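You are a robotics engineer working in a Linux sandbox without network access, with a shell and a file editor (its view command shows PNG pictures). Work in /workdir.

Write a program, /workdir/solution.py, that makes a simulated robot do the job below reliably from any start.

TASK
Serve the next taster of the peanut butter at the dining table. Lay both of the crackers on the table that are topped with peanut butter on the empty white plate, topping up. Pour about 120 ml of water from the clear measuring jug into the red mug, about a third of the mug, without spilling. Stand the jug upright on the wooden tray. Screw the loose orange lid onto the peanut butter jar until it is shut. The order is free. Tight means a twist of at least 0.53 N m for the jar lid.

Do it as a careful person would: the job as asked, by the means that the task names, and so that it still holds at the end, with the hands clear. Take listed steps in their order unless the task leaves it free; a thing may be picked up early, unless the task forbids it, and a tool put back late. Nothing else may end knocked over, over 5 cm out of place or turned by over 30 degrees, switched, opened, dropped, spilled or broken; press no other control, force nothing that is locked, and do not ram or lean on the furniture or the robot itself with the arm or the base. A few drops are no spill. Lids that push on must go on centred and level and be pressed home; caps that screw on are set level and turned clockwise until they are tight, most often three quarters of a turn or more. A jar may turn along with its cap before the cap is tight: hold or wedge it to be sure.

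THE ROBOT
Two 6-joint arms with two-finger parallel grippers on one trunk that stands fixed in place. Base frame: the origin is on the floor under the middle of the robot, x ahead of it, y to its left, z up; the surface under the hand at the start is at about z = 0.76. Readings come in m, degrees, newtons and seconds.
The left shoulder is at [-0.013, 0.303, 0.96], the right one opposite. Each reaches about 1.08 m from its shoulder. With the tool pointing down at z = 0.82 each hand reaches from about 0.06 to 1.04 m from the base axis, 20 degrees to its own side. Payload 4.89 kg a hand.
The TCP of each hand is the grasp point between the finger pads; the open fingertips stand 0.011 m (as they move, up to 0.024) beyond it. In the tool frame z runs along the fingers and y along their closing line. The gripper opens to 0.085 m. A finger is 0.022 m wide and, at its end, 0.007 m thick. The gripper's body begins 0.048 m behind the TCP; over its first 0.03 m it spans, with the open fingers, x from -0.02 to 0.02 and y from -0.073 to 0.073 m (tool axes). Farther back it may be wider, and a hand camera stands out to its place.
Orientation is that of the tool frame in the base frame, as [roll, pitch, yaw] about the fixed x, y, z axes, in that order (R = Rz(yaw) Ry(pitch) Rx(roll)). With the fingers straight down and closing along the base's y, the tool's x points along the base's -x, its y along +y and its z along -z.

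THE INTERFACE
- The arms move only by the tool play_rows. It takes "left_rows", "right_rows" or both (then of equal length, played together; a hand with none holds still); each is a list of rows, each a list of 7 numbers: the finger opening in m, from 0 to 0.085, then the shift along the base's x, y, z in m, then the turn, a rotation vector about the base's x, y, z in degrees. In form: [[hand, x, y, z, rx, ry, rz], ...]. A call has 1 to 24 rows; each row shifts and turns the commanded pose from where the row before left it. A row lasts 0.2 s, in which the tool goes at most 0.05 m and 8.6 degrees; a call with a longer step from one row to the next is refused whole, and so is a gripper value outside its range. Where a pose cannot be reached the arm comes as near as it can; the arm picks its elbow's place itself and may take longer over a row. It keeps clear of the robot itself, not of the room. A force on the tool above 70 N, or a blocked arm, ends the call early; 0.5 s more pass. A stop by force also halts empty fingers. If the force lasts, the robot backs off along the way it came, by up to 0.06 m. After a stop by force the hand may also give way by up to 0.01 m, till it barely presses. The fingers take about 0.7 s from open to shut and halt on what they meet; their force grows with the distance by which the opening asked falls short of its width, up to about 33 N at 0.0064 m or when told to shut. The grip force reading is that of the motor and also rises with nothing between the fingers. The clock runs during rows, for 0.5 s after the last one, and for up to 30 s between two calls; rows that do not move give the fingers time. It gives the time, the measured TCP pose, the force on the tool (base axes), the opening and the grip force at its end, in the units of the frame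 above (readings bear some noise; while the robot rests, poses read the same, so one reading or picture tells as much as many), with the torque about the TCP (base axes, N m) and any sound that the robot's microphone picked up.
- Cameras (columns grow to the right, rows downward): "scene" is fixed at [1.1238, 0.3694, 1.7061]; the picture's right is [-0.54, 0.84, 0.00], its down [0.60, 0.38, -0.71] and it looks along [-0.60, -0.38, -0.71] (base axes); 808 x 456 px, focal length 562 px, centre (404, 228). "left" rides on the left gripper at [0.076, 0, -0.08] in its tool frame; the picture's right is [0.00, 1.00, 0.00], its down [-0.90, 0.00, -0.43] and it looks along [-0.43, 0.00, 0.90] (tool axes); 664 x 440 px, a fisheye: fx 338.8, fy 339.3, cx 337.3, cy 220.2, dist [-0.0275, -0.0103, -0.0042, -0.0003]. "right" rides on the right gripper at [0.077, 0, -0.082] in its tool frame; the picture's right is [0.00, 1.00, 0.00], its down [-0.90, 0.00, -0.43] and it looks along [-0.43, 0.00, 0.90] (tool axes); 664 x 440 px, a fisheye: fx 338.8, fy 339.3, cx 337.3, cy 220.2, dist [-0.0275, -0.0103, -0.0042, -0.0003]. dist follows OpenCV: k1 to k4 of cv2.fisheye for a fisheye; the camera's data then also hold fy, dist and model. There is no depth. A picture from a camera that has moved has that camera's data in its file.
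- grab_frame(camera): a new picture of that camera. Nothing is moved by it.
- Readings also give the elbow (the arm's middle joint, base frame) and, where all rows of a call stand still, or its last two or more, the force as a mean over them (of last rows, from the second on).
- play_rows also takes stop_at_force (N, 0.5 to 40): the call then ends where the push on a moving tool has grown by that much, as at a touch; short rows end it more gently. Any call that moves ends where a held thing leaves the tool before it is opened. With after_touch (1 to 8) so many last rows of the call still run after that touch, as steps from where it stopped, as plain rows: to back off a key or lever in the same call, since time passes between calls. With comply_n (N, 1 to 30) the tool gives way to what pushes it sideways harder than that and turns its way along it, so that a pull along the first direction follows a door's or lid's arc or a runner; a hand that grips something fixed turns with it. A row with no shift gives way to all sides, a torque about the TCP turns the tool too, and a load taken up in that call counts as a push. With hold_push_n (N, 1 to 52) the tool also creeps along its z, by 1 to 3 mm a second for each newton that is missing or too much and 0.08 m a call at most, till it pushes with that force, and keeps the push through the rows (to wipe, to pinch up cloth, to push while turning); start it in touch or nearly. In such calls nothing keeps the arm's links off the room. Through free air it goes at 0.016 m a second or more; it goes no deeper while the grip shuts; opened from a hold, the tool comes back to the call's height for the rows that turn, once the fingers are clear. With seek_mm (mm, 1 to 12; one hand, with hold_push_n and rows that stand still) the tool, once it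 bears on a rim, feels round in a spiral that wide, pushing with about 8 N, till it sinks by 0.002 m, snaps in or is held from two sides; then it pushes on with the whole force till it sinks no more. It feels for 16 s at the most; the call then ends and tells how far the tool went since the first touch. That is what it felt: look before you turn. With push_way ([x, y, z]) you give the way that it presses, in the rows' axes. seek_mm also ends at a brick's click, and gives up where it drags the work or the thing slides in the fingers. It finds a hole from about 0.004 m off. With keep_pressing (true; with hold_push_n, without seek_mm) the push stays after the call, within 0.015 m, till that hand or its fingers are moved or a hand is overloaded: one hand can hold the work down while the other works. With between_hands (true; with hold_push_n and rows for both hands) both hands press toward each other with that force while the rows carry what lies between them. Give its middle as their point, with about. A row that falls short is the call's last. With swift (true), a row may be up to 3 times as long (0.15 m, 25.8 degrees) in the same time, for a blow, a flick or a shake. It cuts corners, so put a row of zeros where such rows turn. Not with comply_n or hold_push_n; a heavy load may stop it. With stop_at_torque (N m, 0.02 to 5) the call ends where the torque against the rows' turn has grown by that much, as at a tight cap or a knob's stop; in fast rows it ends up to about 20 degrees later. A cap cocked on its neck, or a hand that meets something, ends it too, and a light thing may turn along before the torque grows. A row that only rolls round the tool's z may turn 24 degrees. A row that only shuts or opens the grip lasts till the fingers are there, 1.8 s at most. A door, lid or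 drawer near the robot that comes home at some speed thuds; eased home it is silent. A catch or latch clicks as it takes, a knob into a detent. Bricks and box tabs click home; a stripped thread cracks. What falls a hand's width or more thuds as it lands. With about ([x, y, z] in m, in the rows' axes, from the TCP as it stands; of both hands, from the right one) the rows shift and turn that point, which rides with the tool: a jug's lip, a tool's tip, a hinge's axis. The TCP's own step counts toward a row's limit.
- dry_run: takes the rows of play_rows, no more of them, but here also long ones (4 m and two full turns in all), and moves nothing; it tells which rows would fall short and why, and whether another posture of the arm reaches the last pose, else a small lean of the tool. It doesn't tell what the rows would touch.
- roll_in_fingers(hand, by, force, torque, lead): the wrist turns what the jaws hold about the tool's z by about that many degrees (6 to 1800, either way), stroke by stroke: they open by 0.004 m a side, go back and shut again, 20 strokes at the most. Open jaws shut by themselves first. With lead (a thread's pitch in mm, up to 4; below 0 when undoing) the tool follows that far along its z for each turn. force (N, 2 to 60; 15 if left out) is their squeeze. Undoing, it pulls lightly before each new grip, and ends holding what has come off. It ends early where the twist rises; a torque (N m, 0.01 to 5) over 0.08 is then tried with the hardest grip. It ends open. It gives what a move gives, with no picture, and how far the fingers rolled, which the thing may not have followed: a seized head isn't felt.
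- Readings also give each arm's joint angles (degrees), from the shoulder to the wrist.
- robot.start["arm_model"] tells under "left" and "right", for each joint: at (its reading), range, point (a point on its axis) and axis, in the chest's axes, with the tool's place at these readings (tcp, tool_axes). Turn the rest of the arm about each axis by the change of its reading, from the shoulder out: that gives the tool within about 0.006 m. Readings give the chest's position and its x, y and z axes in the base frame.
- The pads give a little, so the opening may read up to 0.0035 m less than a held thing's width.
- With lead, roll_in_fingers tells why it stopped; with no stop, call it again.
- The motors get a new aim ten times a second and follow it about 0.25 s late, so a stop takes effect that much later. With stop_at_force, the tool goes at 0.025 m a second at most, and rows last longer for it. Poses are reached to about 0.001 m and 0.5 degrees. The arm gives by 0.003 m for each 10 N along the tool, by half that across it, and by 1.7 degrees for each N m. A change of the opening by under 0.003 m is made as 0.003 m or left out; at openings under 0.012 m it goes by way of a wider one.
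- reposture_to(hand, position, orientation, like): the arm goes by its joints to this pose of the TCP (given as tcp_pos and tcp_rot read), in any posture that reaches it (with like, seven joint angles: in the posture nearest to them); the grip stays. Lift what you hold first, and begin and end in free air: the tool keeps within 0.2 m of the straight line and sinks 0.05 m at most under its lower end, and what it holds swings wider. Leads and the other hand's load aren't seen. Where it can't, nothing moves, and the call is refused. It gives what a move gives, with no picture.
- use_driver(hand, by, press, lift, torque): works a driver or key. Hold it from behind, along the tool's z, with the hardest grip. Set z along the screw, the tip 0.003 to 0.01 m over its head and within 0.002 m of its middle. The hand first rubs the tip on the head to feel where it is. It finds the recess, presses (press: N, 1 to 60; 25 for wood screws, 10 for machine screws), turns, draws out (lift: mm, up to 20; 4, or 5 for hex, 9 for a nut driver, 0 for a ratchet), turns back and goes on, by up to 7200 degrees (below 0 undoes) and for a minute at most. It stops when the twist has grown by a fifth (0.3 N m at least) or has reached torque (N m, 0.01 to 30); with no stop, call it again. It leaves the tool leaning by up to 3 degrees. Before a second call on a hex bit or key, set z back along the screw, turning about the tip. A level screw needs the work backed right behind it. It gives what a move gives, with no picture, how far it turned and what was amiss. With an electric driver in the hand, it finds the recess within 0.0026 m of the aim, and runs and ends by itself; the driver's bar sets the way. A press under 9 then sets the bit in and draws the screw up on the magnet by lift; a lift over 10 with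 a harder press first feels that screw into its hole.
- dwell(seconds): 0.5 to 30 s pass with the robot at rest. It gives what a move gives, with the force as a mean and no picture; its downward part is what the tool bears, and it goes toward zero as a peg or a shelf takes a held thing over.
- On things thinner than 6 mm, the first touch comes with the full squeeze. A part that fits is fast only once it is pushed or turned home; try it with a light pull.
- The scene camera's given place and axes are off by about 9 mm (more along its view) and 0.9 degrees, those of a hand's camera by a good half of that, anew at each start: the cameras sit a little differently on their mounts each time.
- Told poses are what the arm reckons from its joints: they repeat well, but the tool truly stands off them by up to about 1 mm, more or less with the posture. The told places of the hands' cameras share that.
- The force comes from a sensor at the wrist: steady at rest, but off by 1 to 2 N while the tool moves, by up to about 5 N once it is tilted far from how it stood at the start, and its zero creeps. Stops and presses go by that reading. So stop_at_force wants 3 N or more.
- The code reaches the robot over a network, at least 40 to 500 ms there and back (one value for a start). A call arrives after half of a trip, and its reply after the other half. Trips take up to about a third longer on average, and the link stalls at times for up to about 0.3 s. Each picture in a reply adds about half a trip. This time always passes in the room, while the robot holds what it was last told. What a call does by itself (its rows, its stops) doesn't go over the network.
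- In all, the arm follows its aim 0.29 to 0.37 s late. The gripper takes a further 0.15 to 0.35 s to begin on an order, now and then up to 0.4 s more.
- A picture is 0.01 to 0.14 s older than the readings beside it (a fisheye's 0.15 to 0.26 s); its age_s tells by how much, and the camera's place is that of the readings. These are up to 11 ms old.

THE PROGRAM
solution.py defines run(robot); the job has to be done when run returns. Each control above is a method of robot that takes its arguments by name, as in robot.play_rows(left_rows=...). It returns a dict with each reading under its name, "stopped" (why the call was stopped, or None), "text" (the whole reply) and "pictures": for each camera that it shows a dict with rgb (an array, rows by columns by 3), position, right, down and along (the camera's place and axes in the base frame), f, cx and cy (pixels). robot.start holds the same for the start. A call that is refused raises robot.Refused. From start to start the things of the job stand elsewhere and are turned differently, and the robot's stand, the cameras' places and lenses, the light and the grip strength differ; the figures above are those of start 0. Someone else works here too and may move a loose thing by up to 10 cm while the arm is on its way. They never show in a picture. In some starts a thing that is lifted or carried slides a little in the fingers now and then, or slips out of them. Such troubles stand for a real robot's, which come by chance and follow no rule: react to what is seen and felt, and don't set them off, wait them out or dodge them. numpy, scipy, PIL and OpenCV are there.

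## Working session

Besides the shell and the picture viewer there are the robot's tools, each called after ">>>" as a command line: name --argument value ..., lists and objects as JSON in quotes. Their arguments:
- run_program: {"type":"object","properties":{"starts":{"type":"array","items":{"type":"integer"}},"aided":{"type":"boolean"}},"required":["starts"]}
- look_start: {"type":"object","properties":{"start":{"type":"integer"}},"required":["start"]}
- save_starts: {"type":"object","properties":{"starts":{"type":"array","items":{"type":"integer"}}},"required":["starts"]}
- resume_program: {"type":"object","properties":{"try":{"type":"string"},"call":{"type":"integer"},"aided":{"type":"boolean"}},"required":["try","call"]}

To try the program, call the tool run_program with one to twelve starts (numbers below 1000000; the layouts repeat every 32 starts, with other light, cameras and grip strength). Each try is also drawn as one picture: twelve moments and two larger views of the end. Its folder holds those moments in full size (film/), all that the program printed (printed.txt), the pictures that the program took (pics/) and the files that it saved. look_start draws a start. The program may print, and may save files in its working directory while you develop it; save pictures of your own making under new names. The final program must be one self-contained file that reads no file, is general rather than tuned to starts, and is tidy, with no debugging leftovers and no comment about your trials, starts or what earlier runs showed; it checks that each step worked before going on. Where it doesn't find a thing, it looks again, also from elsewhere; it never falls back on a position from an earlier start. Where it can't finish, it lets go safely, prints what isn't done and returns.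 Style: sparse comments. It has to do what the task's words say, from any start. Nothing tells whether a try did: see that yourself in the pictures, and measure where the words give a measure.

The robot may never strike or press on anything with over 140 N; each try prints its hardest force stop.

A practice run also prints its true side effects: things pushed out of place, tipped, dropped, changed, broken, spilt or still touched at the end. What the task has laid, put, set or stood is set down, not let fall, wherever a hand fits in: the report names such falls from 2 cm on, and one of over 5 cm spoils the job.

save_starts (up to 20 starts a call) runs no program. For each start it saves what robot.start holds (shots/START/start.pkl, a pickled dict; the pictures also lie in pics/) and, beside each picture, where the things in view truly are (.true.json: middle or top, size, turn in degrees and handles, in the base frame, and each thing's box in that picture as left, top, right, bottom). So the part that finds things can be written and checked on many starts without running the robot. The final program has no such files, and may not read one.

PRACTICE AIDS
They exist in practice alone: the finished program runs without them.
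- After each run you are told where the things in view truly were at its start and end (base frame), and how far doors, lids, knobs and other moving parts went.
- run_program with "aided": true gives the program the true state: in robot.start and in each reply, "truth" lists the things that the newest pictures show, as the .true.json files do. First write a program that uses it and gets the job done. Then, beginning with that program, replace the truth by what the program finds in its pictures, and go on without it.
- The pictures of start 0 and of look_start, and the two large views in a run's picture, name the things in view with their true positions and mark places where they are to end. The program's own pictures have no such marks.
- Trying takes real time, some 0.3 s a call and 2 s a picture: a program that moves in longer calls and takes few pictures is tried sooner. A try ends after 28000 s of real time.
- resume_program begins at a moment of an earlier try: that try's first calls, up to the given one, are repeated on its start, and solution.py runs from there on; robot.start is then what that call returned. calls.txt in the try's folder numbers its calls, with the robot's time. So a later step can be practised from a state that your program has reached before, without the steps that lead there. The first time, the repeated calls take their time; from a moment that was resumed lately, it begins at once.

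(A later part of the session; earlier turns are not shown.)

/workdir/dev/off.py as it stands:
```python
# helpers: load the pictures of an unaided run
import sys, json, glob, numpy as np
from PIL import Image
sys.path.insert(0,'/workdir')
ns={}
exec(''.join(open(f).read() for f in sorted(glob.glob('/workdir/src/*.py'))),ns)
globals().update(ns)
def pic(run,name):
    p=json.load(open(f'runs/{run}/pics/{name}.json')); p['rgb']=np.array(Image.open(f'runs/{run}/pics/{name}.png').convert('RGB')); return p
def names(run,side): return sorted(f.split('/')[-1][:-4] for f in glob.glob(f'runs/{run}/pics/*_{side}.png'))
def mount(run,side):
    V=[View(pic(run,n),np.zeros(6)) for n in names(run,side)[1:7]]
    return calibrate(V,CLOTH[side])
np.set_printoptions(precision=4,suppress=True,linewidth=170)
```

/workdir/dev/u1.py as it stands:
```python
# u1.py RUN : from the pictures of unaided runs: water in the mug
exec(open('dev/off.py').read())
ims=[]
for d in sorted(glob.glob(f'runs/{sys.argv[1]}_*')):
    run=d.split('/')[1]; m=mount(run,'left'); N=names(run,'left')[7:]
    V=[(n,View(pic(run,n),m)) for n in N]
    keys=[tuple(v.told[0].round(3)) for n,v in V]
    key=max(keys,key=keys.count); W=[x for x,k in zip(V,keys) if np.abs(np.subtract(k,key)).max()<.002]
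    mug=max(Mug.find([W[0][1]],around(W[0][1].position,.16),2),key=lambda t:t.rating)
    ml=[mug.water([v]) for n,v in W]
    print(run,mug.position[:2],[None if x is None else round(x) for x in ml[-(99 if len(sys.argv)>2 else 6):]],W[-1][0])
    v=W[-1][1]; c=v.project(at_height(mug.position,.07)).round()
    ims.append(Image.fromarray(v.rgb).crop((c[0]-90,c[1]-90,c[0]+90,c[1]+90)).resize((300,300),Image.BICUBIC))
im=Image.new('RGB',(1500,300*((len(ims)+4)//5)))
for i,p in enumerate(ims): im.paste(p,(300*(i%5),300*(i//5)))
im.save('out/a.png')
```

View /workdir/out/b.png

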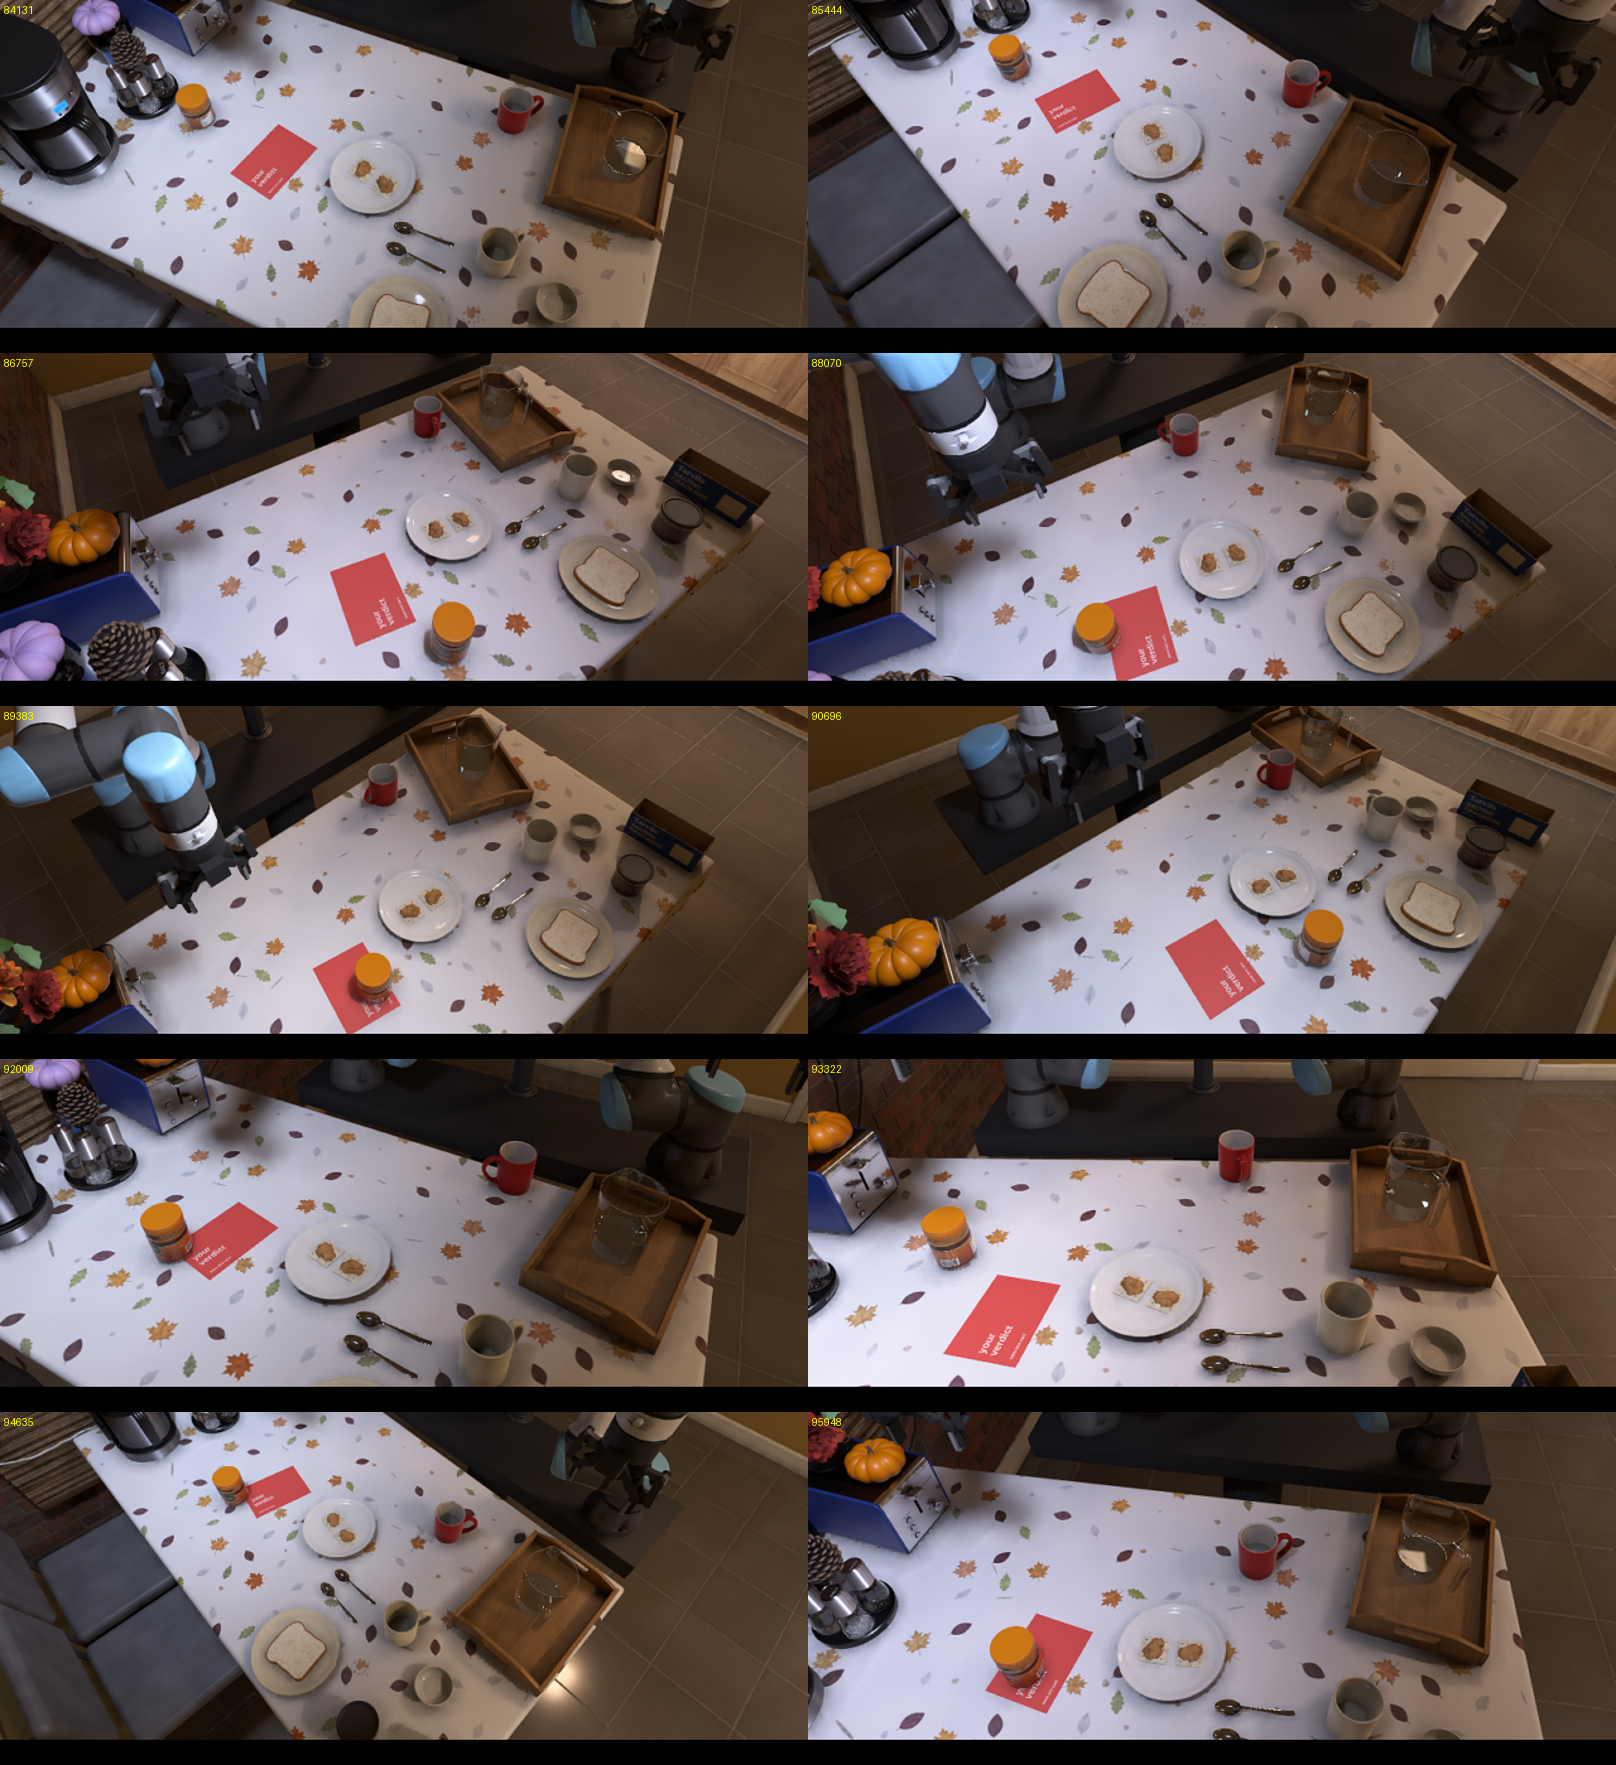

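>>> run_program --starts '[97261,98574,99887,101200,102513,103826,105139,106452,107765,109078,110391,111704]' --aided false

```text
start 97261: the program ran to its end; ended at 682 s after 392 calls; force stops 0; side effects: none; picture: runs/044_start97261/film.png
truly, at the start (base frame, m): topped cracker middle [0.611, -0.434, 0.762], turned 47.0 degrees; snack plate middle [0.62, -0.08, 0.77], turned -180.0 degrees; topped cracker middle [0.494, -0.269, 0.762], turned 168.0 degrees; measuring jug middle [0.387, -0.126, 0.832], turned -160.0 degrees; mug middle [0.336, 0.119, 0.807], turned 29.0 degrees; wooden tray middle [0.44, 0.43, 0.791], turned 91.0 degrees; peanut butter jar middle [0.571, -0.534, 0.808], turned 67.0 degrees; teaspoon middle [0.705, 0.085, 0.767], turned -85.0 degrees; mug middle [0.685, 0.255, 0.807], turned 150.0 degrees; mini pumpkin middle [0.39, -0.728, 0.957], turned -160.0 degrees; teaspoon middle [0.762, 0.09, 0.767], turned -92.0 degrees; pine cone middle [0.629, -0.709, 0.943], turned -160.0 degrees; peanut butter dollop middle [0.612, -0.433, 0.769]; pepper shaker cap middle [0.603, -0.682, 0.864], turned -180.0 degrees; frozen button middle [0.443, -0.674, 0.837], slid to -0.0 (shut 0.0, open 0.002); peanut butter dollop middle [0.494, -0.27, 0.768]
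truly, at the end (base frame, m): topped cracker middle [0.62, -0.112, 0.768], turned -2.0 degrees; snack plate middle [0.62, -0.08, 0.77], turned 180.0 degrees; topped cracker middle [0.62, -0.043, 0.768], turned -92.0 degrees; measuring jug middle [0.432, 0.424, 0.841], turned 13.0 degrees; mug middle [0.336, 0.119, 0.807], turned 29.0 degrees; wooden tray middle [0.44, 0.43, 0.791], turned 91.0 degrees; peanut butter jar middle [0.572, -0.535, 0.808], turned 57.0 degrees; brew button middle [0.82, -0.662, 1.02], slid to -0.0 (shut 0.0, open 0.002); jar lid middle [0.572, -0.535, 0.85], turned 177.0 degrees; pine cone middle [0.629, -0.709, 0.943], turned -160.0 degrees; pepper shaker cap middle [0.603, -0.682, 0.864], turned -180.0 degrees; salt shaker cap middle [0.663, -0.682, 0.864], turned -180.0 degrees; coffee maker lid middle [0.842, -0.796, 1.103], turned to -0.0 degrees (shut 0.0, open 100.0)
truly, parts that move: frozen button slides from 0 (shut) to 2 (open) mm: -0 at the start, -0 to -0 on the way, -0 at the end; reheat button slides from 0 (shut) to 2 (open) mm: -0 at the start, -0 to -0 on the way, -0 at the end; brew button slides from 0 (shut) to 2 (open) mm: -0 at the start, -0 to -0 on the way, -0 at the end; coffee maker lid turns from 0 (shut) to 100 (open) degrees: -0 at the start, -0 to -0 on the way, -0 at the end; browning dial turns from 0 (shut) to 250 (open) degrees: 100 at the start, 100 to 100 on the way, 100 at the end; cancel button slides from 0 (shut) to 2 (open) mm: -0 at the start, -0 to -0 on the way, -0 at the end

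start 98574: the program ran to its end; ended at 794 s after 399 calls; force stops 0; side effects: none; picture: runs/044_start98574/film.png
truly, at the start (base frame, m): topped cracker middle [0.648, -0.373, 0.762], turned -130.0 degrees; snack plate middle [0.77, 0.07, 0.77], turned -180.0 degrees; topped cracker middle [0.658, -0.293, 0.762], turned 1.0 degrees; measuring jug middle [0.447, -0.183, 0.832], turned -89.0 degrees; mug middle [0.404, 0.191, 0.807], turned -95.0 degrees; wooden tray middle [0.491, 0.477, 0.791], turned -112.0 degrees; peanut butter jar middle [0.823, -0.307, 0.808], turned -61.0 degrees; mini pumpkin middle [0.54, -0.578, 0.957], turned -160.0 degrees; silk flower bunch middle [0.524, -0.705, 1.049], turned 180.0 degrees; frozen button middle [0.593, -0.524, 0.837], slid to -0.0 (shut 0.0, open 0.002); pine cone middle [0.779, -0.559, 0.943], turned -160.0 degrees; pepper shaker cap middle [0.753, -0.532, 0.864], turned -180.0 degrees; reheat button middle [0.593, -0.524, 0.813], slid to -0.0 (shut 0.0, open 0.002); vase middle [0.53, -0.699, 0.976], turned 180.0 degrees; browning dial middle [0.521, -0.506, 0.809], turned to 100.0 degrees (shut 0.0, open 250.0); toaster lever middle [0.542, -0.627, 0.865], slid to -0.0 (shut 0.0, open 0.06)
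truly, at the end (base frame, m): topped cracker middle [0.782, 0.037, 0.768], turned -67.0 degrees; snack plate middle [0.77, 0.07, 0.77], turned -180.0 degrees; topped cracker middle [0.755, 0.1, 0.768], turned 25.0 degrees; measuring jug middle [0.492, 0.483, 0.841], turned -137.0 degrees; mug middle [0.404, 0.191, 0.807], turned -95.0 degrees; wooden tray middle [0.491, 0.477, 0.791], turned -112.0 degrees; peanut butter jar middle [0.824, -0.308, 0.808], turned -71.0 degrees; mini pumpkin middle [0.54, -0.578, 0.957], turned -160.0 degrees; silk flower bunch middle [0.524, -0.705, 1.049], turned 180.0 degrees; pine cone middle [0.779, -0.559, 0.943], turned -160.0 degrees; painted pumpkin middle [0.742, -0.668, 0.983], turned 180.0 degrees; vase middle [0.53, -0.699, 0.976], turned 180.0 degrees; pepper shaker cap middle [0.753, -0.532, 0.864], turned -180.0 degrees; frozen button middle [0.593, -0.524, 0.837], slid to -0.0 (shut 0.0, open 0.002); grinder lid middle [0.726, -0.676, 0.91], turned 180.0 degrees; vinegar cruet cap middle [0.755, -0.592, 0.864], turned 180.0 degrees
truly, parts that move: frozen button slides from 0 (shut) to 2 (open) mm: -0 at the start, -0 to -0 on the way, -0 at the end; reheat button slides from 0 (shut) to 2 (open) mm: -0 at the start, -0 to -0 on the way, -0 at the end; browning dial turns from 0 (shut) to 250 (open) degrees: 100 at the start, 100 to 100 on the way, 100 at the end; toaster lever slides from 0 (shut) to 60 (open) mm: -0 at the start, -0 to -0 on the way, -0 at the end; brew button slides from 0 (shut) to 2 (open) mm: -0 at the start, -0 to -0 on the way, -0 at the end; coffee maker lid turns from 0 (shut) to 100 (open) degrees: -0 at the start, -0 to -0 on the way, -0 at the end; cancel button slides from 0 (shut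) to 2 (open) mm: -0 at the start, -0 to -0 on the way, -0 at the end
Trouble: the cracker slipped out of the right hand

start 99887: the program ran to its end; ended at 852 s after 418 calls; force stops 0; side effects: none; picture: runs/044_start99887/film.png
truly, at the start (base frame, m): topped cracker middle [0.534, -0.359, 0.762], turned 90.0 degrees; snack plate middle [0.62, -0.08, 0.77], turned -180.0 degrees; topped cracker middle [0.505, -0.224, 0.762], turned 93.0 degrees; measuring jug middle [0.38, -0.211, 0.832], turned 94.0 degrees; mug middle [0.437, 0.097, 0.807], turned -121.0 degrees; wooden tray middle [0.407, 0.444, 0.791], turned -170.0 degrees; peanut butter jar middle [0.8, -0.322, 0.808], turned -38.0 degrees; pine cone middle [0.629, -0.709, 0.943], turned -160.0 degrees; mini pumpkin middle [0.39, -0.728, 0.957], turned -160.0 degrees; peanut butter dollop middle [0.534, -0.358, 0.769]; pepper shaker cap middle [0.603, -0.682, 0.864], turned -180.0 degrees; brew button middle [0.82, -0.662, 1.02], slid to -0.0 (shut 0.0, open 0.002); frozen button middle [0.443, -0.674, 0.837], slid to -0.0 (shut 0.0, open 0.002); salt shaker cap middle [0.663, -0.682, 0.864], turned -180.0 degrees
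truly, at the end (base frame, m): topped cracker middle [0.609, -0.115, 0.768], turned 72.0 degrees; snack plate middle [0.62, -0.08, 0.77], turned -180.0 degrees; topped cracker middle [0.63, -0.049, 0.768], turned 163.0 degrees; measuring jug middle [0.401, 0.441, 0.841], turned 31.0 degrees; mug middle [0.437, 0.097, 0.807], turned -120.0 degrees; wooden tray middle [0.407, 0.444, 0.791], turned -170.0 degrees; peanut butter jar middle [0.801, -0.321, 0.808], turned -44.0 degrees; brew button middle [0.82, -0.662, 1.02], slid to -0.0 (shut 0.0, open 0.002); pine cone middle [0.629, -0.709, 0.943], turned -160.0 degrees; jar lid middle [0.801, -0.321, 0.85], turned -84.0 degrees; pepper shaker cap middle [0.603, -0.682, 0.864], turned -180.0 degrees; salt shaker cap middle [0.663, -0.682, 0.864], turned -180.0 degrees; coffee maker lid middle [0.842, -0.796, 1.103], turned to -0.0 degrees (shut 0.0, open 100.0)
truly, parts that move: brew button slides from 0 (shut) to 2 (open) mm: -0 at the start, -0 to -0 on the way, -0 at the end; frozen button slides from 0 (shut) to 2 (open) mm: -0 at the start, -0 to -0 on the way, -0 at the end; coffee maker lid turns from 0 (shut) to 100 (open) degrees: -0 at the start, -0 to -0 on the way, -0 at the end; stop button slides from 0 (shut) to 2 (open) mm: -0 at the start, -0 to -0 on the way, -0 at the end; strong button slides from 0 (shut) to 2 (open) mm: -0 at the start, -0 to -0 on the way, -0 at the end; reheat button slides from 0 (shut) to 2 (open) mm: -0 at the start, -0 to -0 on the way, -0 at the end; cancel button slides from 0 (shut) to 2 (open) mm: -0 at the start, -0 to -0 on the way, -0 at the end; browning dial turns from 0 (shut) to 250 (open) degrees: 100 at the start, 100 to 100 on the way, 100 at the end
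Trouble: the jar slid down in the fingers
Trouble: the cracker slipped out of the right hand
Trouble: the cracker slipped out of the right hand

start 101200: the program ran to its end; ended at 684 s after 353 calls; force stops 0; side effects: none; picture: runs/044_start101200/film.png
truly, at the start (base frame, m): topped cracker middle [0.585, -0.533, 0.762], turned -57.0 degrees; snack plate middle [0.62, -0.13, 0.77], turned 180.0 degrees; topped cracker middle [0.511, -0.302, 0.762], turned -5.0 degrees; measuring jug middle [0.35, -0.31, 0.832], turned 49.0 degrees; mug middle [0.437, -0.013, 0.807], turned -6.0 degrees; wooden tray middle [0.395, 0.381, 0.791], turned 96.0 degrees; peanut butter jar middle [0.752, -0.403, 0.808], turned 99.0 degrees; mini pumpkin middle [0.39, -0.778, 0.957], turned -160.0 degrees; pine cone middle [0.629, -0.759, 0.943], turned -160.0 degrees; pepper shaker cap middle [0.603, -0.732, 0.864], turned 180.0 degrees; frozen button middle [0.442, -0.724, 0.837], slid to -0.0 (shut 0.0, open 0.002); salt shaker cap middle [0.663, -0.732, 0.864], turned 180.0 degrees; silk flower bunch middle [0.374, -0.905, 1.049], turned 180.0 degrees; reheat button middle [0.442, -0.724, 0.813], slid to -0.0 (shut 0.0, open 0.002); painted pumpkin middle [0.592, -0.868, 0.983], turned 180.0 degrees; vinegar cruet cap middle [0.604, -0.792, 0.864], turned 180.0 degrees
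truly, at the end (base frame, m): topped cracker middle [0.615, -0.161, 0.768], turned -97.0 degrees; snack plate middle [0.62, -0.13, 0.77], turned 180.0 degrees; topped cracker middle [0.622, -0.092, 0.768], turned 85.0 degrees; measuring jug middle [0.389, 0.375, 0.841], turned 29.0 degrees; mug middle [0.437, -0.013, 0.807], turned -6.0 degrees; wooden tray middle [0.395, 0.381, 0.791], turned 96.0 degrees; peanut butter jar middle [0.753, -0.405, 0.808], turned 97.0 degrees; jar lid middle [0.753, -0.405, 0.85], turned -175.0 degrees; brew button middle [0.82, -0.712, 1.02], slid to -0.0 (shut 0.0, open 0.002); pine cone middle [0.629, -0.759, 0.943], turned -160.0 degrees; tasting card middle [0.67, -0.368, 0.76], its own corners [[0.766, -0.322, 0.76], [0.597, -0.29, 0.76], [0.574, -0.414, 0.76], [0.743, -0.446, 0.76]], 100% lying open
truly, parts that move: frozen button slides from 0 (shut) to 2 (open) mm: -0 at the start, -0 to -0 on the way, -0 at the end; reheat button slides from 0 (shut) to 2 (open) mm: -0 at the start, -0 to -0 on the way, -0 at the end; brew button slides from 0 (shut) to 2 (open) mm: -0 at the start, -0 to -0 on the way, -0 at the end; stop button slides from 0 (shut) to 2 (open) mm: -0 at the start, -0 to -0 on the way, -0 at the end; browning dial turns from 0 (shut) to 250 (open) degrees: 100 at the start, 100 to 100 on the way, 100 at the end; cancel button slides from 0 (shut) to 2 (open) mm: -0 at the start, -0 to -0 on the way, -0 at the end; strong button slides from 0 (shut) to 2 (open) mm: -0 at the start, -0 to -0 on the way, -0 at the end

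start 102513: the program ran to its end; ended at 728 s after 362 calls; force stops 0; side effects: none; picture: runs/044_start102513/film.png
truly, at the start (base frame, m): topped cracker middle [0.593, -0.442, 0.762], turned -4.0 degrees; snack plate middle [0.62, -0.03, 0.77], turned -180.0 degrees; topped cracker middle [0.513, -0.339, 0.762], turned -147.0 degrees; measuring jug middle [0.274, -0.085, 0.832], turned 19.0 degrees; mug middle [0.33, 0.179, 0.807], turned 117.0 degrees; wooden tray middle [0.376, 0.484, 0.791], turned 90.0 degrees; peanut butter jar middle [0.703, -0.453, 0.808], turned -162.0 degrees; pine cone middle [0.629, -0.659, 0.943], turned -160.0 degrees; pepper shaker cap middle [0.603, -0.632, 0.864], turned -180.0 degrees; mini pumpkin middle [0.39, -0.678, 0.957], turned -160.0 degrees; salt shaker cap middle [0.663, -0.632, 0.864], turned -180.0 degrees; frozen button middle [0.443, -0.624, 0.837], slid to -0.0 (shut 0.0, open 0.002); painted pumpkin middle [0.592, -0.768, 0.983], turned 180.0 degrees; vinegar cruet cap middle [0.605, -0.692, 0.864], turned 180.0 degrees; brew button middle [0.82, -0.612, 1.02], slid to -0.0 (shut 0.0, open 0.002); reheat button middle [0.443, -0.624, 0.813], slid to -0.0 (shut 0.0, open 0.002)
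truly, at the end (base frame, m): topped cracker middle [0.616, -0.063, 0.768], turned 83.0 degrees; snack plate middle [0.62, -0.03, 0.77], turned -180.0 degrees; topped cracker middle [0.623, 0.005, 0.768], turned 176.0 degrees; measuring jug middle [0.37, 0.48, 0.841], turned 15.0 degrees; mug middle [0.33, 0.179, 0.807], turned 117.0 degrees; wooden tray middle [0.376, 0.484, 0.791], turned 90.0 degrees; peanut butter jar middle [0.703, -0.455, 0.808], turned -164.0 degrees; pine cone middle [0.629, -0.659, 0.943], turned -160.0 degrees; jar lid middle [0.703, -0.455, 0.85], turned -147.0 degrees; pepper shaker cap middle [0.603, -0.632, 0.864], turned -180.0 degrees; salt shaker cap middle [0.663, -0.632, 0.864], turned -180.0 degrees; coffee maker lid middle [0.842, -0.746, 1.103], turned to -0.0 degrees (shut 0.0, open 100.0); painted pumpkin middle [0.592, -0.768, 0.983], turned 180.0 degrees; carafe lid middle [0.842, -0.701, 0.972], turned -180.0 degrees; mini pumpkin middle [0.39, -0.678, 0.957], turned -160.0 degrees; vinegar cruet cap middle [0.605, -0.692, 0.864], turned 180.0 degrees
truly, parts that move: frozen button slides from 0 (shut) to 2 (open) mm: -0 at the start, -0 to -0 on the way, -0 at the end; brew button slides from 0 (shut) to 2 (open) mm: -0 at the start, -0 to -0 on the way, -0 at the end; reheat button slides from 0 (shut) to 2 (open) mm: -0 at the start, -0 to -0 on the way, -0 at the end; coffee maker lid turns from 0 (shut) to 100 (open) degrees: -0 at the start, -0 to -0 on the way, -0 at the end; stop button slides from 0 (shut) to 2 (open) mm: -0 at the start, -0 to -0 on the way, -0 at the end; strong button slides from 0 (shut) to 2 (open) mm: -0 at the start, -0 to -0 on the way, -0 at the end; browning dial turns from 0 (shut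) to 250 (open) degrees: 100 at the start, 100 to 100 on the way, 100 at the end; cancel button slides from 0 (shut) to 2 (open) mm: -0 at the start, -0 to -0 on the way, -0 at the end

start 103826: the program ran to its end; ended at 747 s after 350 calls; force stops 0; side effects: none; picture: runs/044_start103826/film.png
truly, at the start (base frame, m): topped cracker middle [0.521, -0.488, 0.762], turned 165.0 degrees; snack plate middle [0.67, -0.08, 0.77], turned -180.0 degrees; topped cracker middle [0.524, -0.175, 0.762], turned -82.0 degrees; measuring jug middle [0.377, -0.162, 0.832], turned 104.0 degrees; mug middle [0.311, 0.069, 0.807], turned 98.0 degrees; wooden tray middle [0.412, 0.356, 0.791], turned -15.0 degrees; peanut butter jar middle [0.719, -0.436, 0.808], turned 48.0 degrees; peanut butter dollop middle [0.524, -0.174, 0.768]; teaspoon middle [0.755, 0.085, 0.767], turned -85.0 degrees; mini pumpkin middle [0.44, -0.728, 0.957], turned -160.0 degrees; pine cone middle [0.679, -0.709, 0.943], turned -160.0 degrees; teaspoon middle [0.812, 0.09, 0.767], turned -92.0 degrees; peanut butter dollop middle [0.52, -0.488, 0.769]; mug middle [0.735, 0.255, 0.807], turned 150.0 degrees; frozen button middle [0.493, -0.674, 0.837], slid to -0.0 (shut 0.0, open 0.002); pepper shaker cap middle [0.653, -0.682, 0.864], turned -180.0 degrees
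truly, at the end (base frame, m): topped cracker middle [0.658, -0.113, 0.768], turned -111.0 degrees; snack plate middle [0.67, -0.08, 0.77], turned 180.0 degrees; topped cracker middle [0.682, -0.048, 0.768], turned -20.0 degrees; measuring jug middle [0.405, 0.353, 0.841], turned 16.0 degrees; mug middle [0.311, 0.069, 0.807], turned 98.0 degrees; wooden tray middle [0.412, 0.356, 0.791], turned -15.0 degrees; peanut butter jar middle [0.72, -0.436, 0.808], turned 45.0 degrees; jar lid middle [0.72, -0.436, 0.85], turned -146.0 degrees; pine cone middle [0.679, -0.709, 0.943], turned -160.0 degrees; pepper shaker cap middle [0.653, -0.682, 0.864], turned -180.0 degrees; salt shaker cap middle [0.713, -0.682, 0.864], turned -180.0 degrees; mini pumpkin middle [0.44, -0.728, 0.957], turned -160.0 degrees
truly, parts that move: frozen button slides from 0 (shut) to 2 (open) mm: -0 at the start, -0 to -0 on the way, -0 at the end; reheat button slides from 0 (shut) to 2 (open) mm: -0 at the start, -0 to -0 on the way, -0 at the end; browning dial turns from 0 (shut) to 250 (open) degrees: 100 at the start, 100 to 100 on the way, 100 at the end; stop button slides from 0 (shut) to 2 (open) mm: -0 at the start, -0 to -0 on the way, -0 at the end; strong button slides from 0 (shut) to 2 (open) mm: -0 at the start, -0 to -0 on the way, -0 at the end; brew button slides from 0 (shut) to 2 (open) mm: -0 at the start, -0 to -0 on the way, -0 at the end; cancel button slides from 0 (shut) to 2 (open) mm: -0 at the start, -0 to -0 on the way, -0 at the end

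start 105139: the program ran to its end; ended at 672 s after 368 calls; force stops 0; side effects: none; picture: runs/044_start105139/film.png
truly, at the start (base frame, m): topped cracker middle [0.499, -0.366, 0.762], turned -85.0 degrees; snack plate middle [0.62, -0.08, 0.77], turned -180.0 degrees; topped cracker middle [0.55, -0.447, 0.762], turned 106.0 degrees; measuring jug middle [0.272, -0.19, 0.832], turned 2.0 degrees; mug middle [0.313, 0.018, 0.807], turned 168.0 degrees; wooden tray middle [0.411, 0.424, 0.791], turned 110.0 degrees; peanut butter jar middle [0.782, -0.312, 0.808], turned 10.0 degrees; pine cone middle [0.629, -0.709, 0.943], turned -160.0 degrees; peanut butter dollop middle [0.55, -0.448, 0.768]; peanut butter dollop middle [0.499, -0.367, 0.769]; brew button middle [0.82, -0.662, 1.02], slid to -0.0 (shut 0.0, open 0.002); pepper shaker cap middle [0.603, -0.682, 0.864], turned -180.0 degrees; mini pumpkin middle [0.39, -0.728, 0.957], turned -160.0 degrees; salt shaker cap middle [0.663, -0.682, 0.864], turned -180.0 degrees; jar lid middle [0.599, -0.256, 0.77], turned -180.0 degrees; tasting card middle [0.67, -0.318, 0.76], its own corners [[0.766, -0.271, 0.76], [0.597, -0.24, 0.76], [0.574, -0.364, 0.76], [0.743, -0.395, 0.76]], 100% lying open
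truly, at the end (base frame, m): topped cracker middle [0.626, -0.046, 0.768], turned -100.0 degrees; snack plate middle [0.62, -0.08, 0.77], turned 180.0 degrees; topped cracker middle [0.612, -0.116, 0.768], turned 77.0 degrees; measuring jug middle [0.416, 0.43, 0.841], turned -119.0 degrees; mug middle [0.313, 0.018, 0.807], turned 168.0 degrees; wooden tray middle [0.411, 0.424, 0.791], turned 110.0 degrees; peanut butter jar middle [0.783, -0.313, 0.808], turned 6.0 degrees; brew button middle [0.82, -0.662, 1.02], slid to -0.0 (shut 0.0, open 0.002); pine cone middle [0.629, -0.709, 0.943], turned -160.0 degrees; jar lid middle [0.783, -0.313, 0.85], turned -119.0 degrees; pepper shaker cap middle [0.603, -0.682, 0.864], turned -180.0 degrees; salt shaker cap middle [0.663, -0.682, 0.864], turned -180.0 degrees; coffee maker lid middle [0.842, -0.796, 1.103], turned to -0.0 degrees (shut 0.0, open 100.0)
truly, parts that move: brew button slides from 0 (shut) to 2 (open) mm: -0 at the start, -0 to -0 on the way, -0 at the end; stop button slides from 0 (shut) to 2 (open) mm: -0 at the start, -0 to -0 on the way, -0 at the end; frozen button slides from 0 (shut) to 2 (open) mm: -0 at the start, -0 to -0 on the way, -0 at the end; coffee maker lid turns from 0 (shut) to 100 (open) degrees: -0 at the start, -0 to -0 on the way, -0 at the end; browning dial turns from 0 (shut) to 250 (open) degrees: 100 at the start, 100 to 100 on the way, 100 at the end; reheat button slides from 0 (shut) to 2 (open) mm: -0 at the start, -0 to -0 on the way, -0 at the end; cancel button slides from 0 (shut) to 2 (open) mm: -0 at the start, -0 to -0 on the way, -0 at the end

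start 106452: the program ran to its end; ended at 700 s after 354 calls; force stops 0; side effects: none; picture: runs/044_start106452/film.png
truly, at the start (base frame, m): topped cracker middle [0.621, -0.497, 0.762], turned 18.0 degrees; snack plate middle [0.67, -0.08, 0.77], turned -180.0 degrees; topped cracker middle [0.538, -0.43, 0.762], turned 63.0 degrees; measuring jug middle [0.39, -0.29, 0.832], turned 84.0 degrees; mug middle [0.311, -0.008, 0.807], turned 143.0 degrees; wooden tray middle [0.41, 0.339, 0.791], turned 127.0 degrees; peanut butter jar middle [0.751, -0.46, 0.808], turned 32.0 degrees; mini pumpkin middle [0.44, -0.728, 0.957], turned -160.0 degrees; pine cone middle [0.679, -0.709, 0.943], turned -160.0 degrees; pepper shaker cap middle [0.653, -0.682, 0.864], turned -180.0 degrees; frozen button middle [0.493, -0.674, 0.837], slid to -0.0 (shut 0.0, open 0.002); peanut butter dollop middle [0.537, -0.431, 0.768]; silk flower bunch middle [0.424, -0.855, 1.049], turned 180.0 degrees; peanut butter dollop middle [0.622, -0.497, 0.769]; reheat button middle [0.493, -0.674, 0.813], slid to -0.0 (shut 0.0, open 0.002); salt shaker cap middle [0.713, -0.682, 0.864], turned -180.0 degrees
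truly, at the end (base frame, m): topped cracker middle [0.666, -0.117, 0.768], turned -6.0 degrees; snack plate middle [0.67, -0.08, 0.77], turned -180.0 degrees; topped cracker middle [0.673, -0.048, 0.768], turned 84.0 degrees; measuring jug middle [0.403, 0.34, 0.841], turned 11.0 degrees; mug middle [0.311, -0.008, 0.807], turned 143.0 degrees; wooden tray middle [0.41, 0.339, 0.791], turned 127.0 degrees; peanut butter jar middle [0.754, -0.46, 0.808], turned 31.0 degrees; jar lid middle [0.754, -0.46, 0.85], turned -113.0 degrees; brew button middle [0.87, -0.662, 1.02], slid to -0.0 (shut 0.0, open 0.002); pine cone middle [0.679, -0.709, 0.943], turned -160.0 degrees; pepper shaker cap middle [0.653, -0.682, 0.864], turned -180.0 degrees; salt shaker cap middle [0.713, -0.682, 0.864], turned -180.0 degrees; mini pumpkin middle [0.44, -0.728, 0.957], turned -160.0 degrees
truly, parts that move: frozen button slides from 0 (shut) to 2 (open) mm: -0 at the start, -0 to -0 on the way, -0 at the end; reheat button slides from 0 (shut) to 2 (open) mm: -0 at the start, -0 to -0 on the way, -0 at the end; brew button slides from 0 (shut) to 2 (open) mm: -0 at the start, -0 to -0 on the way, -0 at the end; strong button slides from 0 (shut) to 2 (open) mm: -0 at the start, -0 to -0 on the way, -0 at the end; browning dial turns from 0 (shut) to 250 (open) degrees: 100 at the start, 100 to 100 on the way, 100 at the end; cancel button slides from 0 (shut) to 2 (open) mm: -0 at the start, -0 to -0 on the way, -0 at the end
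Trouble: the cracker slipped out of the right hand

start 107765: the program ran to its end; ended at 654 s after 359 calls; force stops 0; side effects: none; picture: runs/044_start107765/film.png
truly, at the start (base frame, m): topped cracker middle [0.602, -0.422, 0.762], turned -123.0 degrees; snack plate middle [0.62, -0.03, 0.77], turned -180.0 degrees; topped cracker middle [0.485, -0.367, 0.762], turned 7.0 degrees; measuring jug middle [0.312, -0.063, 0.832], turned 89.0 degrees; mug middle [0.299, 0.155, 0.807], turned -65.0 degrees; wooden tray middle [0.361, 0.476, 0.791], turned -104.0 degrees; peanut butter jar middle [0.817, -0.366, 0.808], turned 49.0 degrees; pine cone middle [0.629, -0.659, 0.943], turned -160.0 degrees; pepper shaker cap middle [0.603, -0.632, 0.864], turned -180.0 degrees; salt shaker cap middle [0.663, -0.632, 0.864], turned -180.0 degrees; teaspoon middle [0.705, 0.135, 0.767], turned -85.0 degrees; strong button middle [0.864, -0.613, 1.002], slid to -0.0 (shut 0.0, open 0.002); peanut butter dollop middle [0.601, -0.423, 0.769]; mini pumpkin middle [0.39, -0.678, 0.957], turned -160.0 degrees; vinegar cruet cap middle [0.605, -0.692, 0.864], turned 180.0 degrees; painted pumpkin middle [0.592, -0.768, 0.983], turned 180.0 degrees
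truly, at the end (base frame, m): topped cracker middle [0.617, -0.056, 0.768], turned -4.0 degrees; snack plate middle [0.62, -0.03, 0.77], turned 180.0 degrees; topped cracker middle [0.621, 0.01, 0.768], turned 87.0 degrees; measuring jug middle [0.354, 0.473, 0.841], turned 14.0 degrees; mug middle [0.299, 0.155, 0.807], turned -65.0 degrees; wooden tray middle [0.361, 0.476, 0.791], turned -104.0 degrees; peanut butter jar middle [0.82, -0.366, 0.808], turned 44.0 degrees; pine cone middle [0.629, -0.659, 0.943], turned -160.0 degrees; pepper shaker cap middle [0.603, -0.632, 0.864], turned -180.0 degrees; salt shaker cap middle [0.663, -0.632, 0.864], turned -180.0 degrees; jar lid middle [0.82, -0.366, 0.85], turned -115.0 degrees; coffee maker lid middle [0.842, -0.746, 1.103], turned to -0.0 degrees (shut 0.0, open 100.0); painted pumpkin middle [0.592, -0.768, 0.983], turned 180.0 degrees; carafe lid middle [0.842, -0.701, 0.972], turned -180.0 degrees; mini pumpkin middle [0.39, -0.678, 0.957], turned -160.0 degrees; vinegar cruet cap middle [0.605, -0.692, 0.864], turned 180.0 degrees
truly, parts that move: strong button slides from 0 (shut) to 2 (open) mm: -0 at the start, -0 to -0 on the way, -0 at the end; coffee maker lid turns from 0 (shut) to 100 (open) degrees: -0 at the start, -0 to -0 on the way, -0 at the end; brew button slides from 0 (shut) to 2 (open) mm: -0 at the start, -0 to -0 on the way, -0 at the end; frozen button slides from 0 (shut) to 2 (open) mm: -0 at the start, -0 to -0 on the way, -0 at the end; reheat button slides from 0 (shut) to 2 (open) mm: -0 at the start, -0 to -0 on the way, -0 at the end; browning dial turns from 0 (shut) to 250 (open) degrees: 100 at the start, 100 to 100 on the way, 100 at the end; cancel button slides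 from 0 (shut) to 2 (open) mm: -0 at the start, -0 to -0 on the way, -0 at the end

start 109078: the program ran to its end; ended at 689 s after 365 calls; force stops 0; side effects: none; picture: runs/044_start109078/film.png
truly, at the start (base frame, m): topped cracker middle [0.603, -0.487, 0.762], turned -73.0 degrees; snack plate middle [0.62, -0.03, 0.77], turned -180.0 degrees; topped cracker middle [0.494, -0.411, 0.762], turned 169.0 degrees; measuring jug middle [0.357, -0.119, 0.832], turned 56.0 degrees; mug middle [0.312, 0.055, 0.807], turned 179.0 degrees; wooden tray middle [0.385, 0.437, 0.791], turned -177.0 degrees; peanut butter jar middle [0.786, -0.335, 0.808], turned 37.0 degrees; pine cone middle [0.629, -0.659, 0.943], turned -160.0 degrees; pepper shaker cap middle [0.603, -0.632, 0.864], turned -180.0 degrees; mini pumpkin middle [0.39, -0.678, 0.957], turned -160.0 degrees; salt shaker cap middle [0.663, -0.632, 0.864], turned -180.0 degrees; painted pumpkin middle [0.592, -0.768, 0.983], turned 180.0 degrees; vinegar cruet cap middle [0.605, -0.692, 0.864], turned 180.0 degrees; frozen button middle [0.443, -0.624, 0.837], slid to -0.0 (shut 0.0, open 0.002); brew button middle [0.82, -0.612, 1.02], slid to -0.0 (shut 0.0, open 0.002); pepper shaker middle [0.603, -0.632, 0.826], turned 180.0 degrees
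truly, at the end (base frame, m): topped cracker middle [0.62, -0.064, 0.768], turned -89.0 degrees; snack plate middle [0.62, -0.03, 0.77], turned 180.0 degrees; topped cracker middle [0.619, 0.008, 0.768], turned -92.0 degrees; measuring jug middle [0.379, 0.434, 0.841], turned 30.0 degrees; mug middle [0.312, 0.055, 0.807], turned 179.0 degrees; wooden tray middle [0.385, 0.437, 0.791], turned -177.0 degrees; peanut butter jar middle [0.787, -0.337, 0.808], turned 32.0 degrees; brew button middle [0.82, -0.612, 1.02], slid to -0.0 (shut 0.0, open 0.002); pine cone middle [0.629, -0.659, 0.943], turned -160.0 degrees; jar lid middle [0.787, -0.337, 0.85], turned -139.0 degrees; pepper shaker cap middle [0.603, -0.632, 0.864], turned -180.0 degrees; salt shaker cap middle [0.663, -0.632, 0.864], turned -180.0 degrees; coffee maker lid middle [0.842, -0.746, 1.103], turned to -0.0 degrees (shut 0.0, open 100.0); painted pumpkin middle [0.592, -0.768, 0.983], turned 180.0 degrees; carafe lid middle [0.842, -0.701, 0.972], turned -180.0 degrees; mini pumpkin middle [0.39, -0.678, 0.957], turned -160.0 degrees
truly, parts that move: frozen button slides from 0 (shut) to 2 (open) mm: -0 at the start, -0 to -0 on the way, -0 at the end; brew button slides from 0 (shut) to 2 (open) mm: -0 at the start, -0 to -0 on the way, -0 at the end; coffee maker lid turns from 0 (shut) to 100 (open) degrees: -0 at the start, -0 to -0 on the way, -0 at the end; strong button slides from 0 (shut) to 2 (open) mm: -0 at the start, -0 to -0 on the way, -0 at the end; stop button slides from 0 (shut) to 2 (open) mm: -0 at the start, -0 to -0 on the way, -0 at the end; reheat button slides from 0 (shut) to 2 (open) mm: -0 at the start, -0 to -0 on the way, -0 at the end; browning dial turns from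 0 (shut) to 250 (open) degrees: 100 at the start, 100 to 100 on the way, 100 at the end; cancel button slides from 0 (shut) to 2 (open) mm: -0 at the start, -0 to -0 on the way, -0 at the end
Trouble: the cracker slipped out of the right hand

start 110391: the program ran to its end; ended at 752 s after 417 calls; force stops 0; side effects: none; picture: runs/044_start110391/film.png
truly, at the start (base frame, m): topped cracker middle [0.541, -0.35, 0.762], turned 15.0 degrees; snack plate middle [0.62, -0.03, 0.77], turned -180.0 degrees; topped cracker middle [0.515, -0.229, 0.762], turned -172.0 degrees; measuring jug middle [0.356, -0.274, 0.832], turned 98.0 degrees; mug middle [0.365, 0.15, 0.807], turned -172.0 degrees; wooden tray middle [0.413, 0.411, 0.791], turned 81.0 degrees; peanut butter jar middle [0.684, -0.519, 0.808], turned 25.0 degrees; mini pumpkin middle [0.39, -0.678, 0.957], turned -160.0 degrees; pine cone middle [0.629, -0.659, 0.943], turned -160.0 degrees; pepper shaker cap middle [0.603, -0.632, 0.864], turned -180.0 degrees; silk flower bunch middle [0.374, -0.805, 1.049], turned 180.0 degrees; frozen button middle [0.443, -0.624, 0.837], slid to -0.0 (shut 0.0, open 0.002); painted pumpkin middle [0.592, -0.768, 0.983], turned 180.0 degrees; salt shaker cap middle [0.663, -0.632, 0.864], turned -180.0 degrees; brew button middle [0.82, -0.612, 1.02], slid to -0.0 (shut 0.0, open 0.002); vinegar cruet cap middle [0.605, -0.692, 0.864], turned 180.0 degrees
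truly, at the end (base frame, m): topped cracker middle [0.613, -0.057, 0.768], turned 77.0 degrees; snack plate middle [0.62, -0.03, 0.77], turned 180.0 degrees; topped cracker middle [0.628, 0.007, 0.768], turned -104.0 degrees; measuring jug middle [0.408, 0.406, 0.841], turned 32.0 degrees; mug middle [0.365, 0.15, 0.807], turned -172.0 degrees; wooden tray middle [0.413, 0.411, 0.791], turned 81.0 degrees; peanut butter jar middle [0.684, -0.52, 0.808], turned 23.0 degrees; pine cone middle [0.629, -0.659, 0.943], turned -160.0 degrees; jar lid middle [0.684, -0.52, 0.85], turned -174.0 degrees; pepper shaker cap middle [0.603, -0.632, 0.864], turned -180.0 degrees; salt shaker cap middle [0.663, -0.632, 0.864], turned -180.0 degrees; coffee maker lid middle [0.842, -0.746, 1.103], turned to -0.0 degrees (shut 0.0, open 100.0); painted pumpkin middle [0.592, -0.768, 0.983], turned 180.0 degrees; mini pumpkin middle [0.39, -0.678, 0.957], turned -160.0 degrees; vinegar cruet cap middle [0.605, -0.692, 0.864], turned 180.0 degrees; oil cruet cap middle [0.665, -0.692, 0.864], turned 180.0 degrees
truly, parts that move: frozen button slides from 0 (shut) to 2 (open) mm: -0 at the start, -0 to -0 on the way, -0 at the end; brew button slides from 0 (shut) to 2 (open) mm: -0 at the start, -0 to -0 on the way, -0 at the end; coffee maker lid turns from 0 (shut) to 100 (open) degrees: -0 at the start, -0 to -0 on the way, -0 at the end; browning dial turns from 0 (shut) to 250 (open) degrees: 100 at the start, 100 to 100 on the way, 100 at the end; reheat button slides from 0 (shut) to 2 (open) mm: -0 at the start, -0 to -0 on the way, -0 at the end; cancel button slides from 0 (shut) to 2 (open) mm: -0 at the start, -0 to -0 on the way, -0 at the end
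Trouble: the cracker slipped out of the right hand
Trouble: the cracker slipped out of the right hand

start 111704: the program ran to its end; ended at 664 s after 376 calls; force stops 0; side effects: none; picture: runs/044_start111704/film.png
truly, at the start (base frame, m): topped cracker middle [0.606, -0.484, 0.762], turned 90.0 degrees; snack plate middle [0.62, -0.13, 0.77], turned -180.0 degrees; topped cracker middle [0.495, -0.527, 0.762], turned 127.0 degrees; measuring jug middle [0.299, -0.372, 0.832], turned -43.0 degrees; mug middle [0.367, 0.053, 0.807], turned -177.0 degrees; wooden tray middle [0.304, 0.34, 0.791], turned -93.0 degrees; peanut butter jar middle [0.801, -0.183, 0.808], turned 22.0 degrees; pine cone middle [0.629, -0.759, 0.943], turned -160.0 degrees; mini pumpkin middle [0.39, -0.778, 0.957], turned -160.0 degrees; pepper shaker cap middle [0.603, -0.732, 0.864], turned -180.0 degrees; peanut butter dollop middle [0.495, -0.528, 0.768]; frozen button middle [0.443, -0.724, 0.837], slid to -0.0 (shut 0.0, open 0.002); salt shaker cap middle [0.663, -0.732, 0.864], turned -180.0 degrees; peanut butter dollop middle [0.606, -0.483, 0.769]; brew button middle [0.82, -0.712, 1.02], slid to -0.0 (shut 0.0, open 0.002); reheat button middle [0.443, -0.724, 0.813], slid to -0.0 (shut 0.0, open 0.002)
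truly, at the end (base frame, m): topped cracker middle [0.631, -0.094, 0.768], turned 162.0 degrees; snack plate middle [0.62, -0.13, 0.77], turned 180.0 degrees; topped cracker middle [0.609, -0.156, 0.768], turned -111.0 degrees; measuring jug middle [0.301, 0.347, 0.841], turned -108.0 degrees; mug middle [0.367, 0.053, 0.807], turned -176.0 degrees; wooden tray middle [0.304, 0.34, 0.791], turned -93.0 degrees; peanut butter jar middle [0.802, -0.186, 0.808], turned 31.0 degrees; brew button middle [0.82, -0.712, 1.02], slid to -0.0 (shut 0.0, open 0.002); pine cone middle [0.629, -0.759, 0.943], turned -160.0 degrees; tasting card middle [0.67, -0.368, 0.76], its own corners [[0.766, -0.321, 0.76], [0.597, -0.29, 0.76], [0.574, -0.414, 0.76], [0.743, -0.445, 0.76]], 100% lying open
truly, parts that move: frozen button slides from 0 (shut) to 2 (open) mm: -0 at the start, -0 to -0 on the way, -0 at the end; brew button slides from 0 (shut) to 2 (open) mm: -0 at the start, -0 to -0 on the way, -0 at the end; reheat button slides from 0 (shut) to 2 (open) mm: -0 at the start, -0 to -0 on the way, -0 at the end; stop button slides from 0 (shut) to 2 (open) mm: -0 at the start, -0 to -0 on the way, -0 at the end; browning dial turns from 0 (shut) to 250 (open) degrees: 100 at the start, 100 to 100 on the way, 100 at the end; cancel button slides from 0 (shut) to 2 (open) mm: -0 at the start, -0 to -0 on the way, -0 at the end
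Trouble: the cracker slipped out of the right hand
```

```bash
cd /workdir; python3 dev/u1.py 044; cat > dev/ends.py <<'E'
import glob,sys
from PIL import Image, ImageDraw
ims=[]
for d in sorted(glob.glob(f'runs/{sys.argv[1]}_*')):
    f=sorted(glob.glob(d+'/film/*.png'))
    im=Image.open(f[-1]).convert('RGB'); w,h=im.size
    im=im.crop((0,int(h*.25),w,int(h*.95)))
    ImageDraw.Draw(im).text((4,4),d.split('start')[1],fill=(255,255,0)); ims.append(im)
W,H=ims[0].size
m=Image.new('RGB',(3*W,((len(ims)+2)//3)*H))
for i,p in enumerate(ims): m.paste(p,(W*(i%3),H*(i//3)))
m.save('out/b.png')
E
python3 dev/ends.py 044; cat runs/04[34]_*/printed.txt | sort | uniq -c
```

```text
044_start101200 [ 0.4173 -0.0103] [98, 104, 107, 113, 118, 117] 166_left
044_start102513 [0.3374 0.1637] [102, 110, 111, 116, 122, 119] 172_left
044_start103826 [0.3134 0.0517] [98, 101, 103, 114, 118, 114] 169_left
044_start105139 [0.3306 0.0147] [101, 106, 110, 115, 122, 121] 171_left
044_start106452 [ 0.324  -0.0188] [95, 103, 108, 112, 122, 118] 144_left
044_start107765 [0.2929 0.1691] [95, 101, 107, 108, 118, 116] 167_left
044_start109078 [0.3309 0.0544] [100, 107, 109, 114, 122, 121] 165_left
044_start110391 [0.3821 0.1509] [91, 96, 98, 103, None, 112] 163_left
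044_start111704 [0.3844 0.0535] [113, 113, 114, 117, 119, 118] 175_left
044_start97261 [0.3192 0.1093] [100, 103, 108, 113, 121, 119] 187_left
044_start98574 [0.4054 0.209 ] [103, 107, 114, 122, 123, 122] 163_left
044_start99887 [0.4444 0.1119] [100, 102, 110, 114, 121, 120] 168_left
     13 Trouble: the cracker slipped out of the right hand
      1 Trouble: the jar slid down in the fingers
      1 Trouble: the jar slid in the fingers
```

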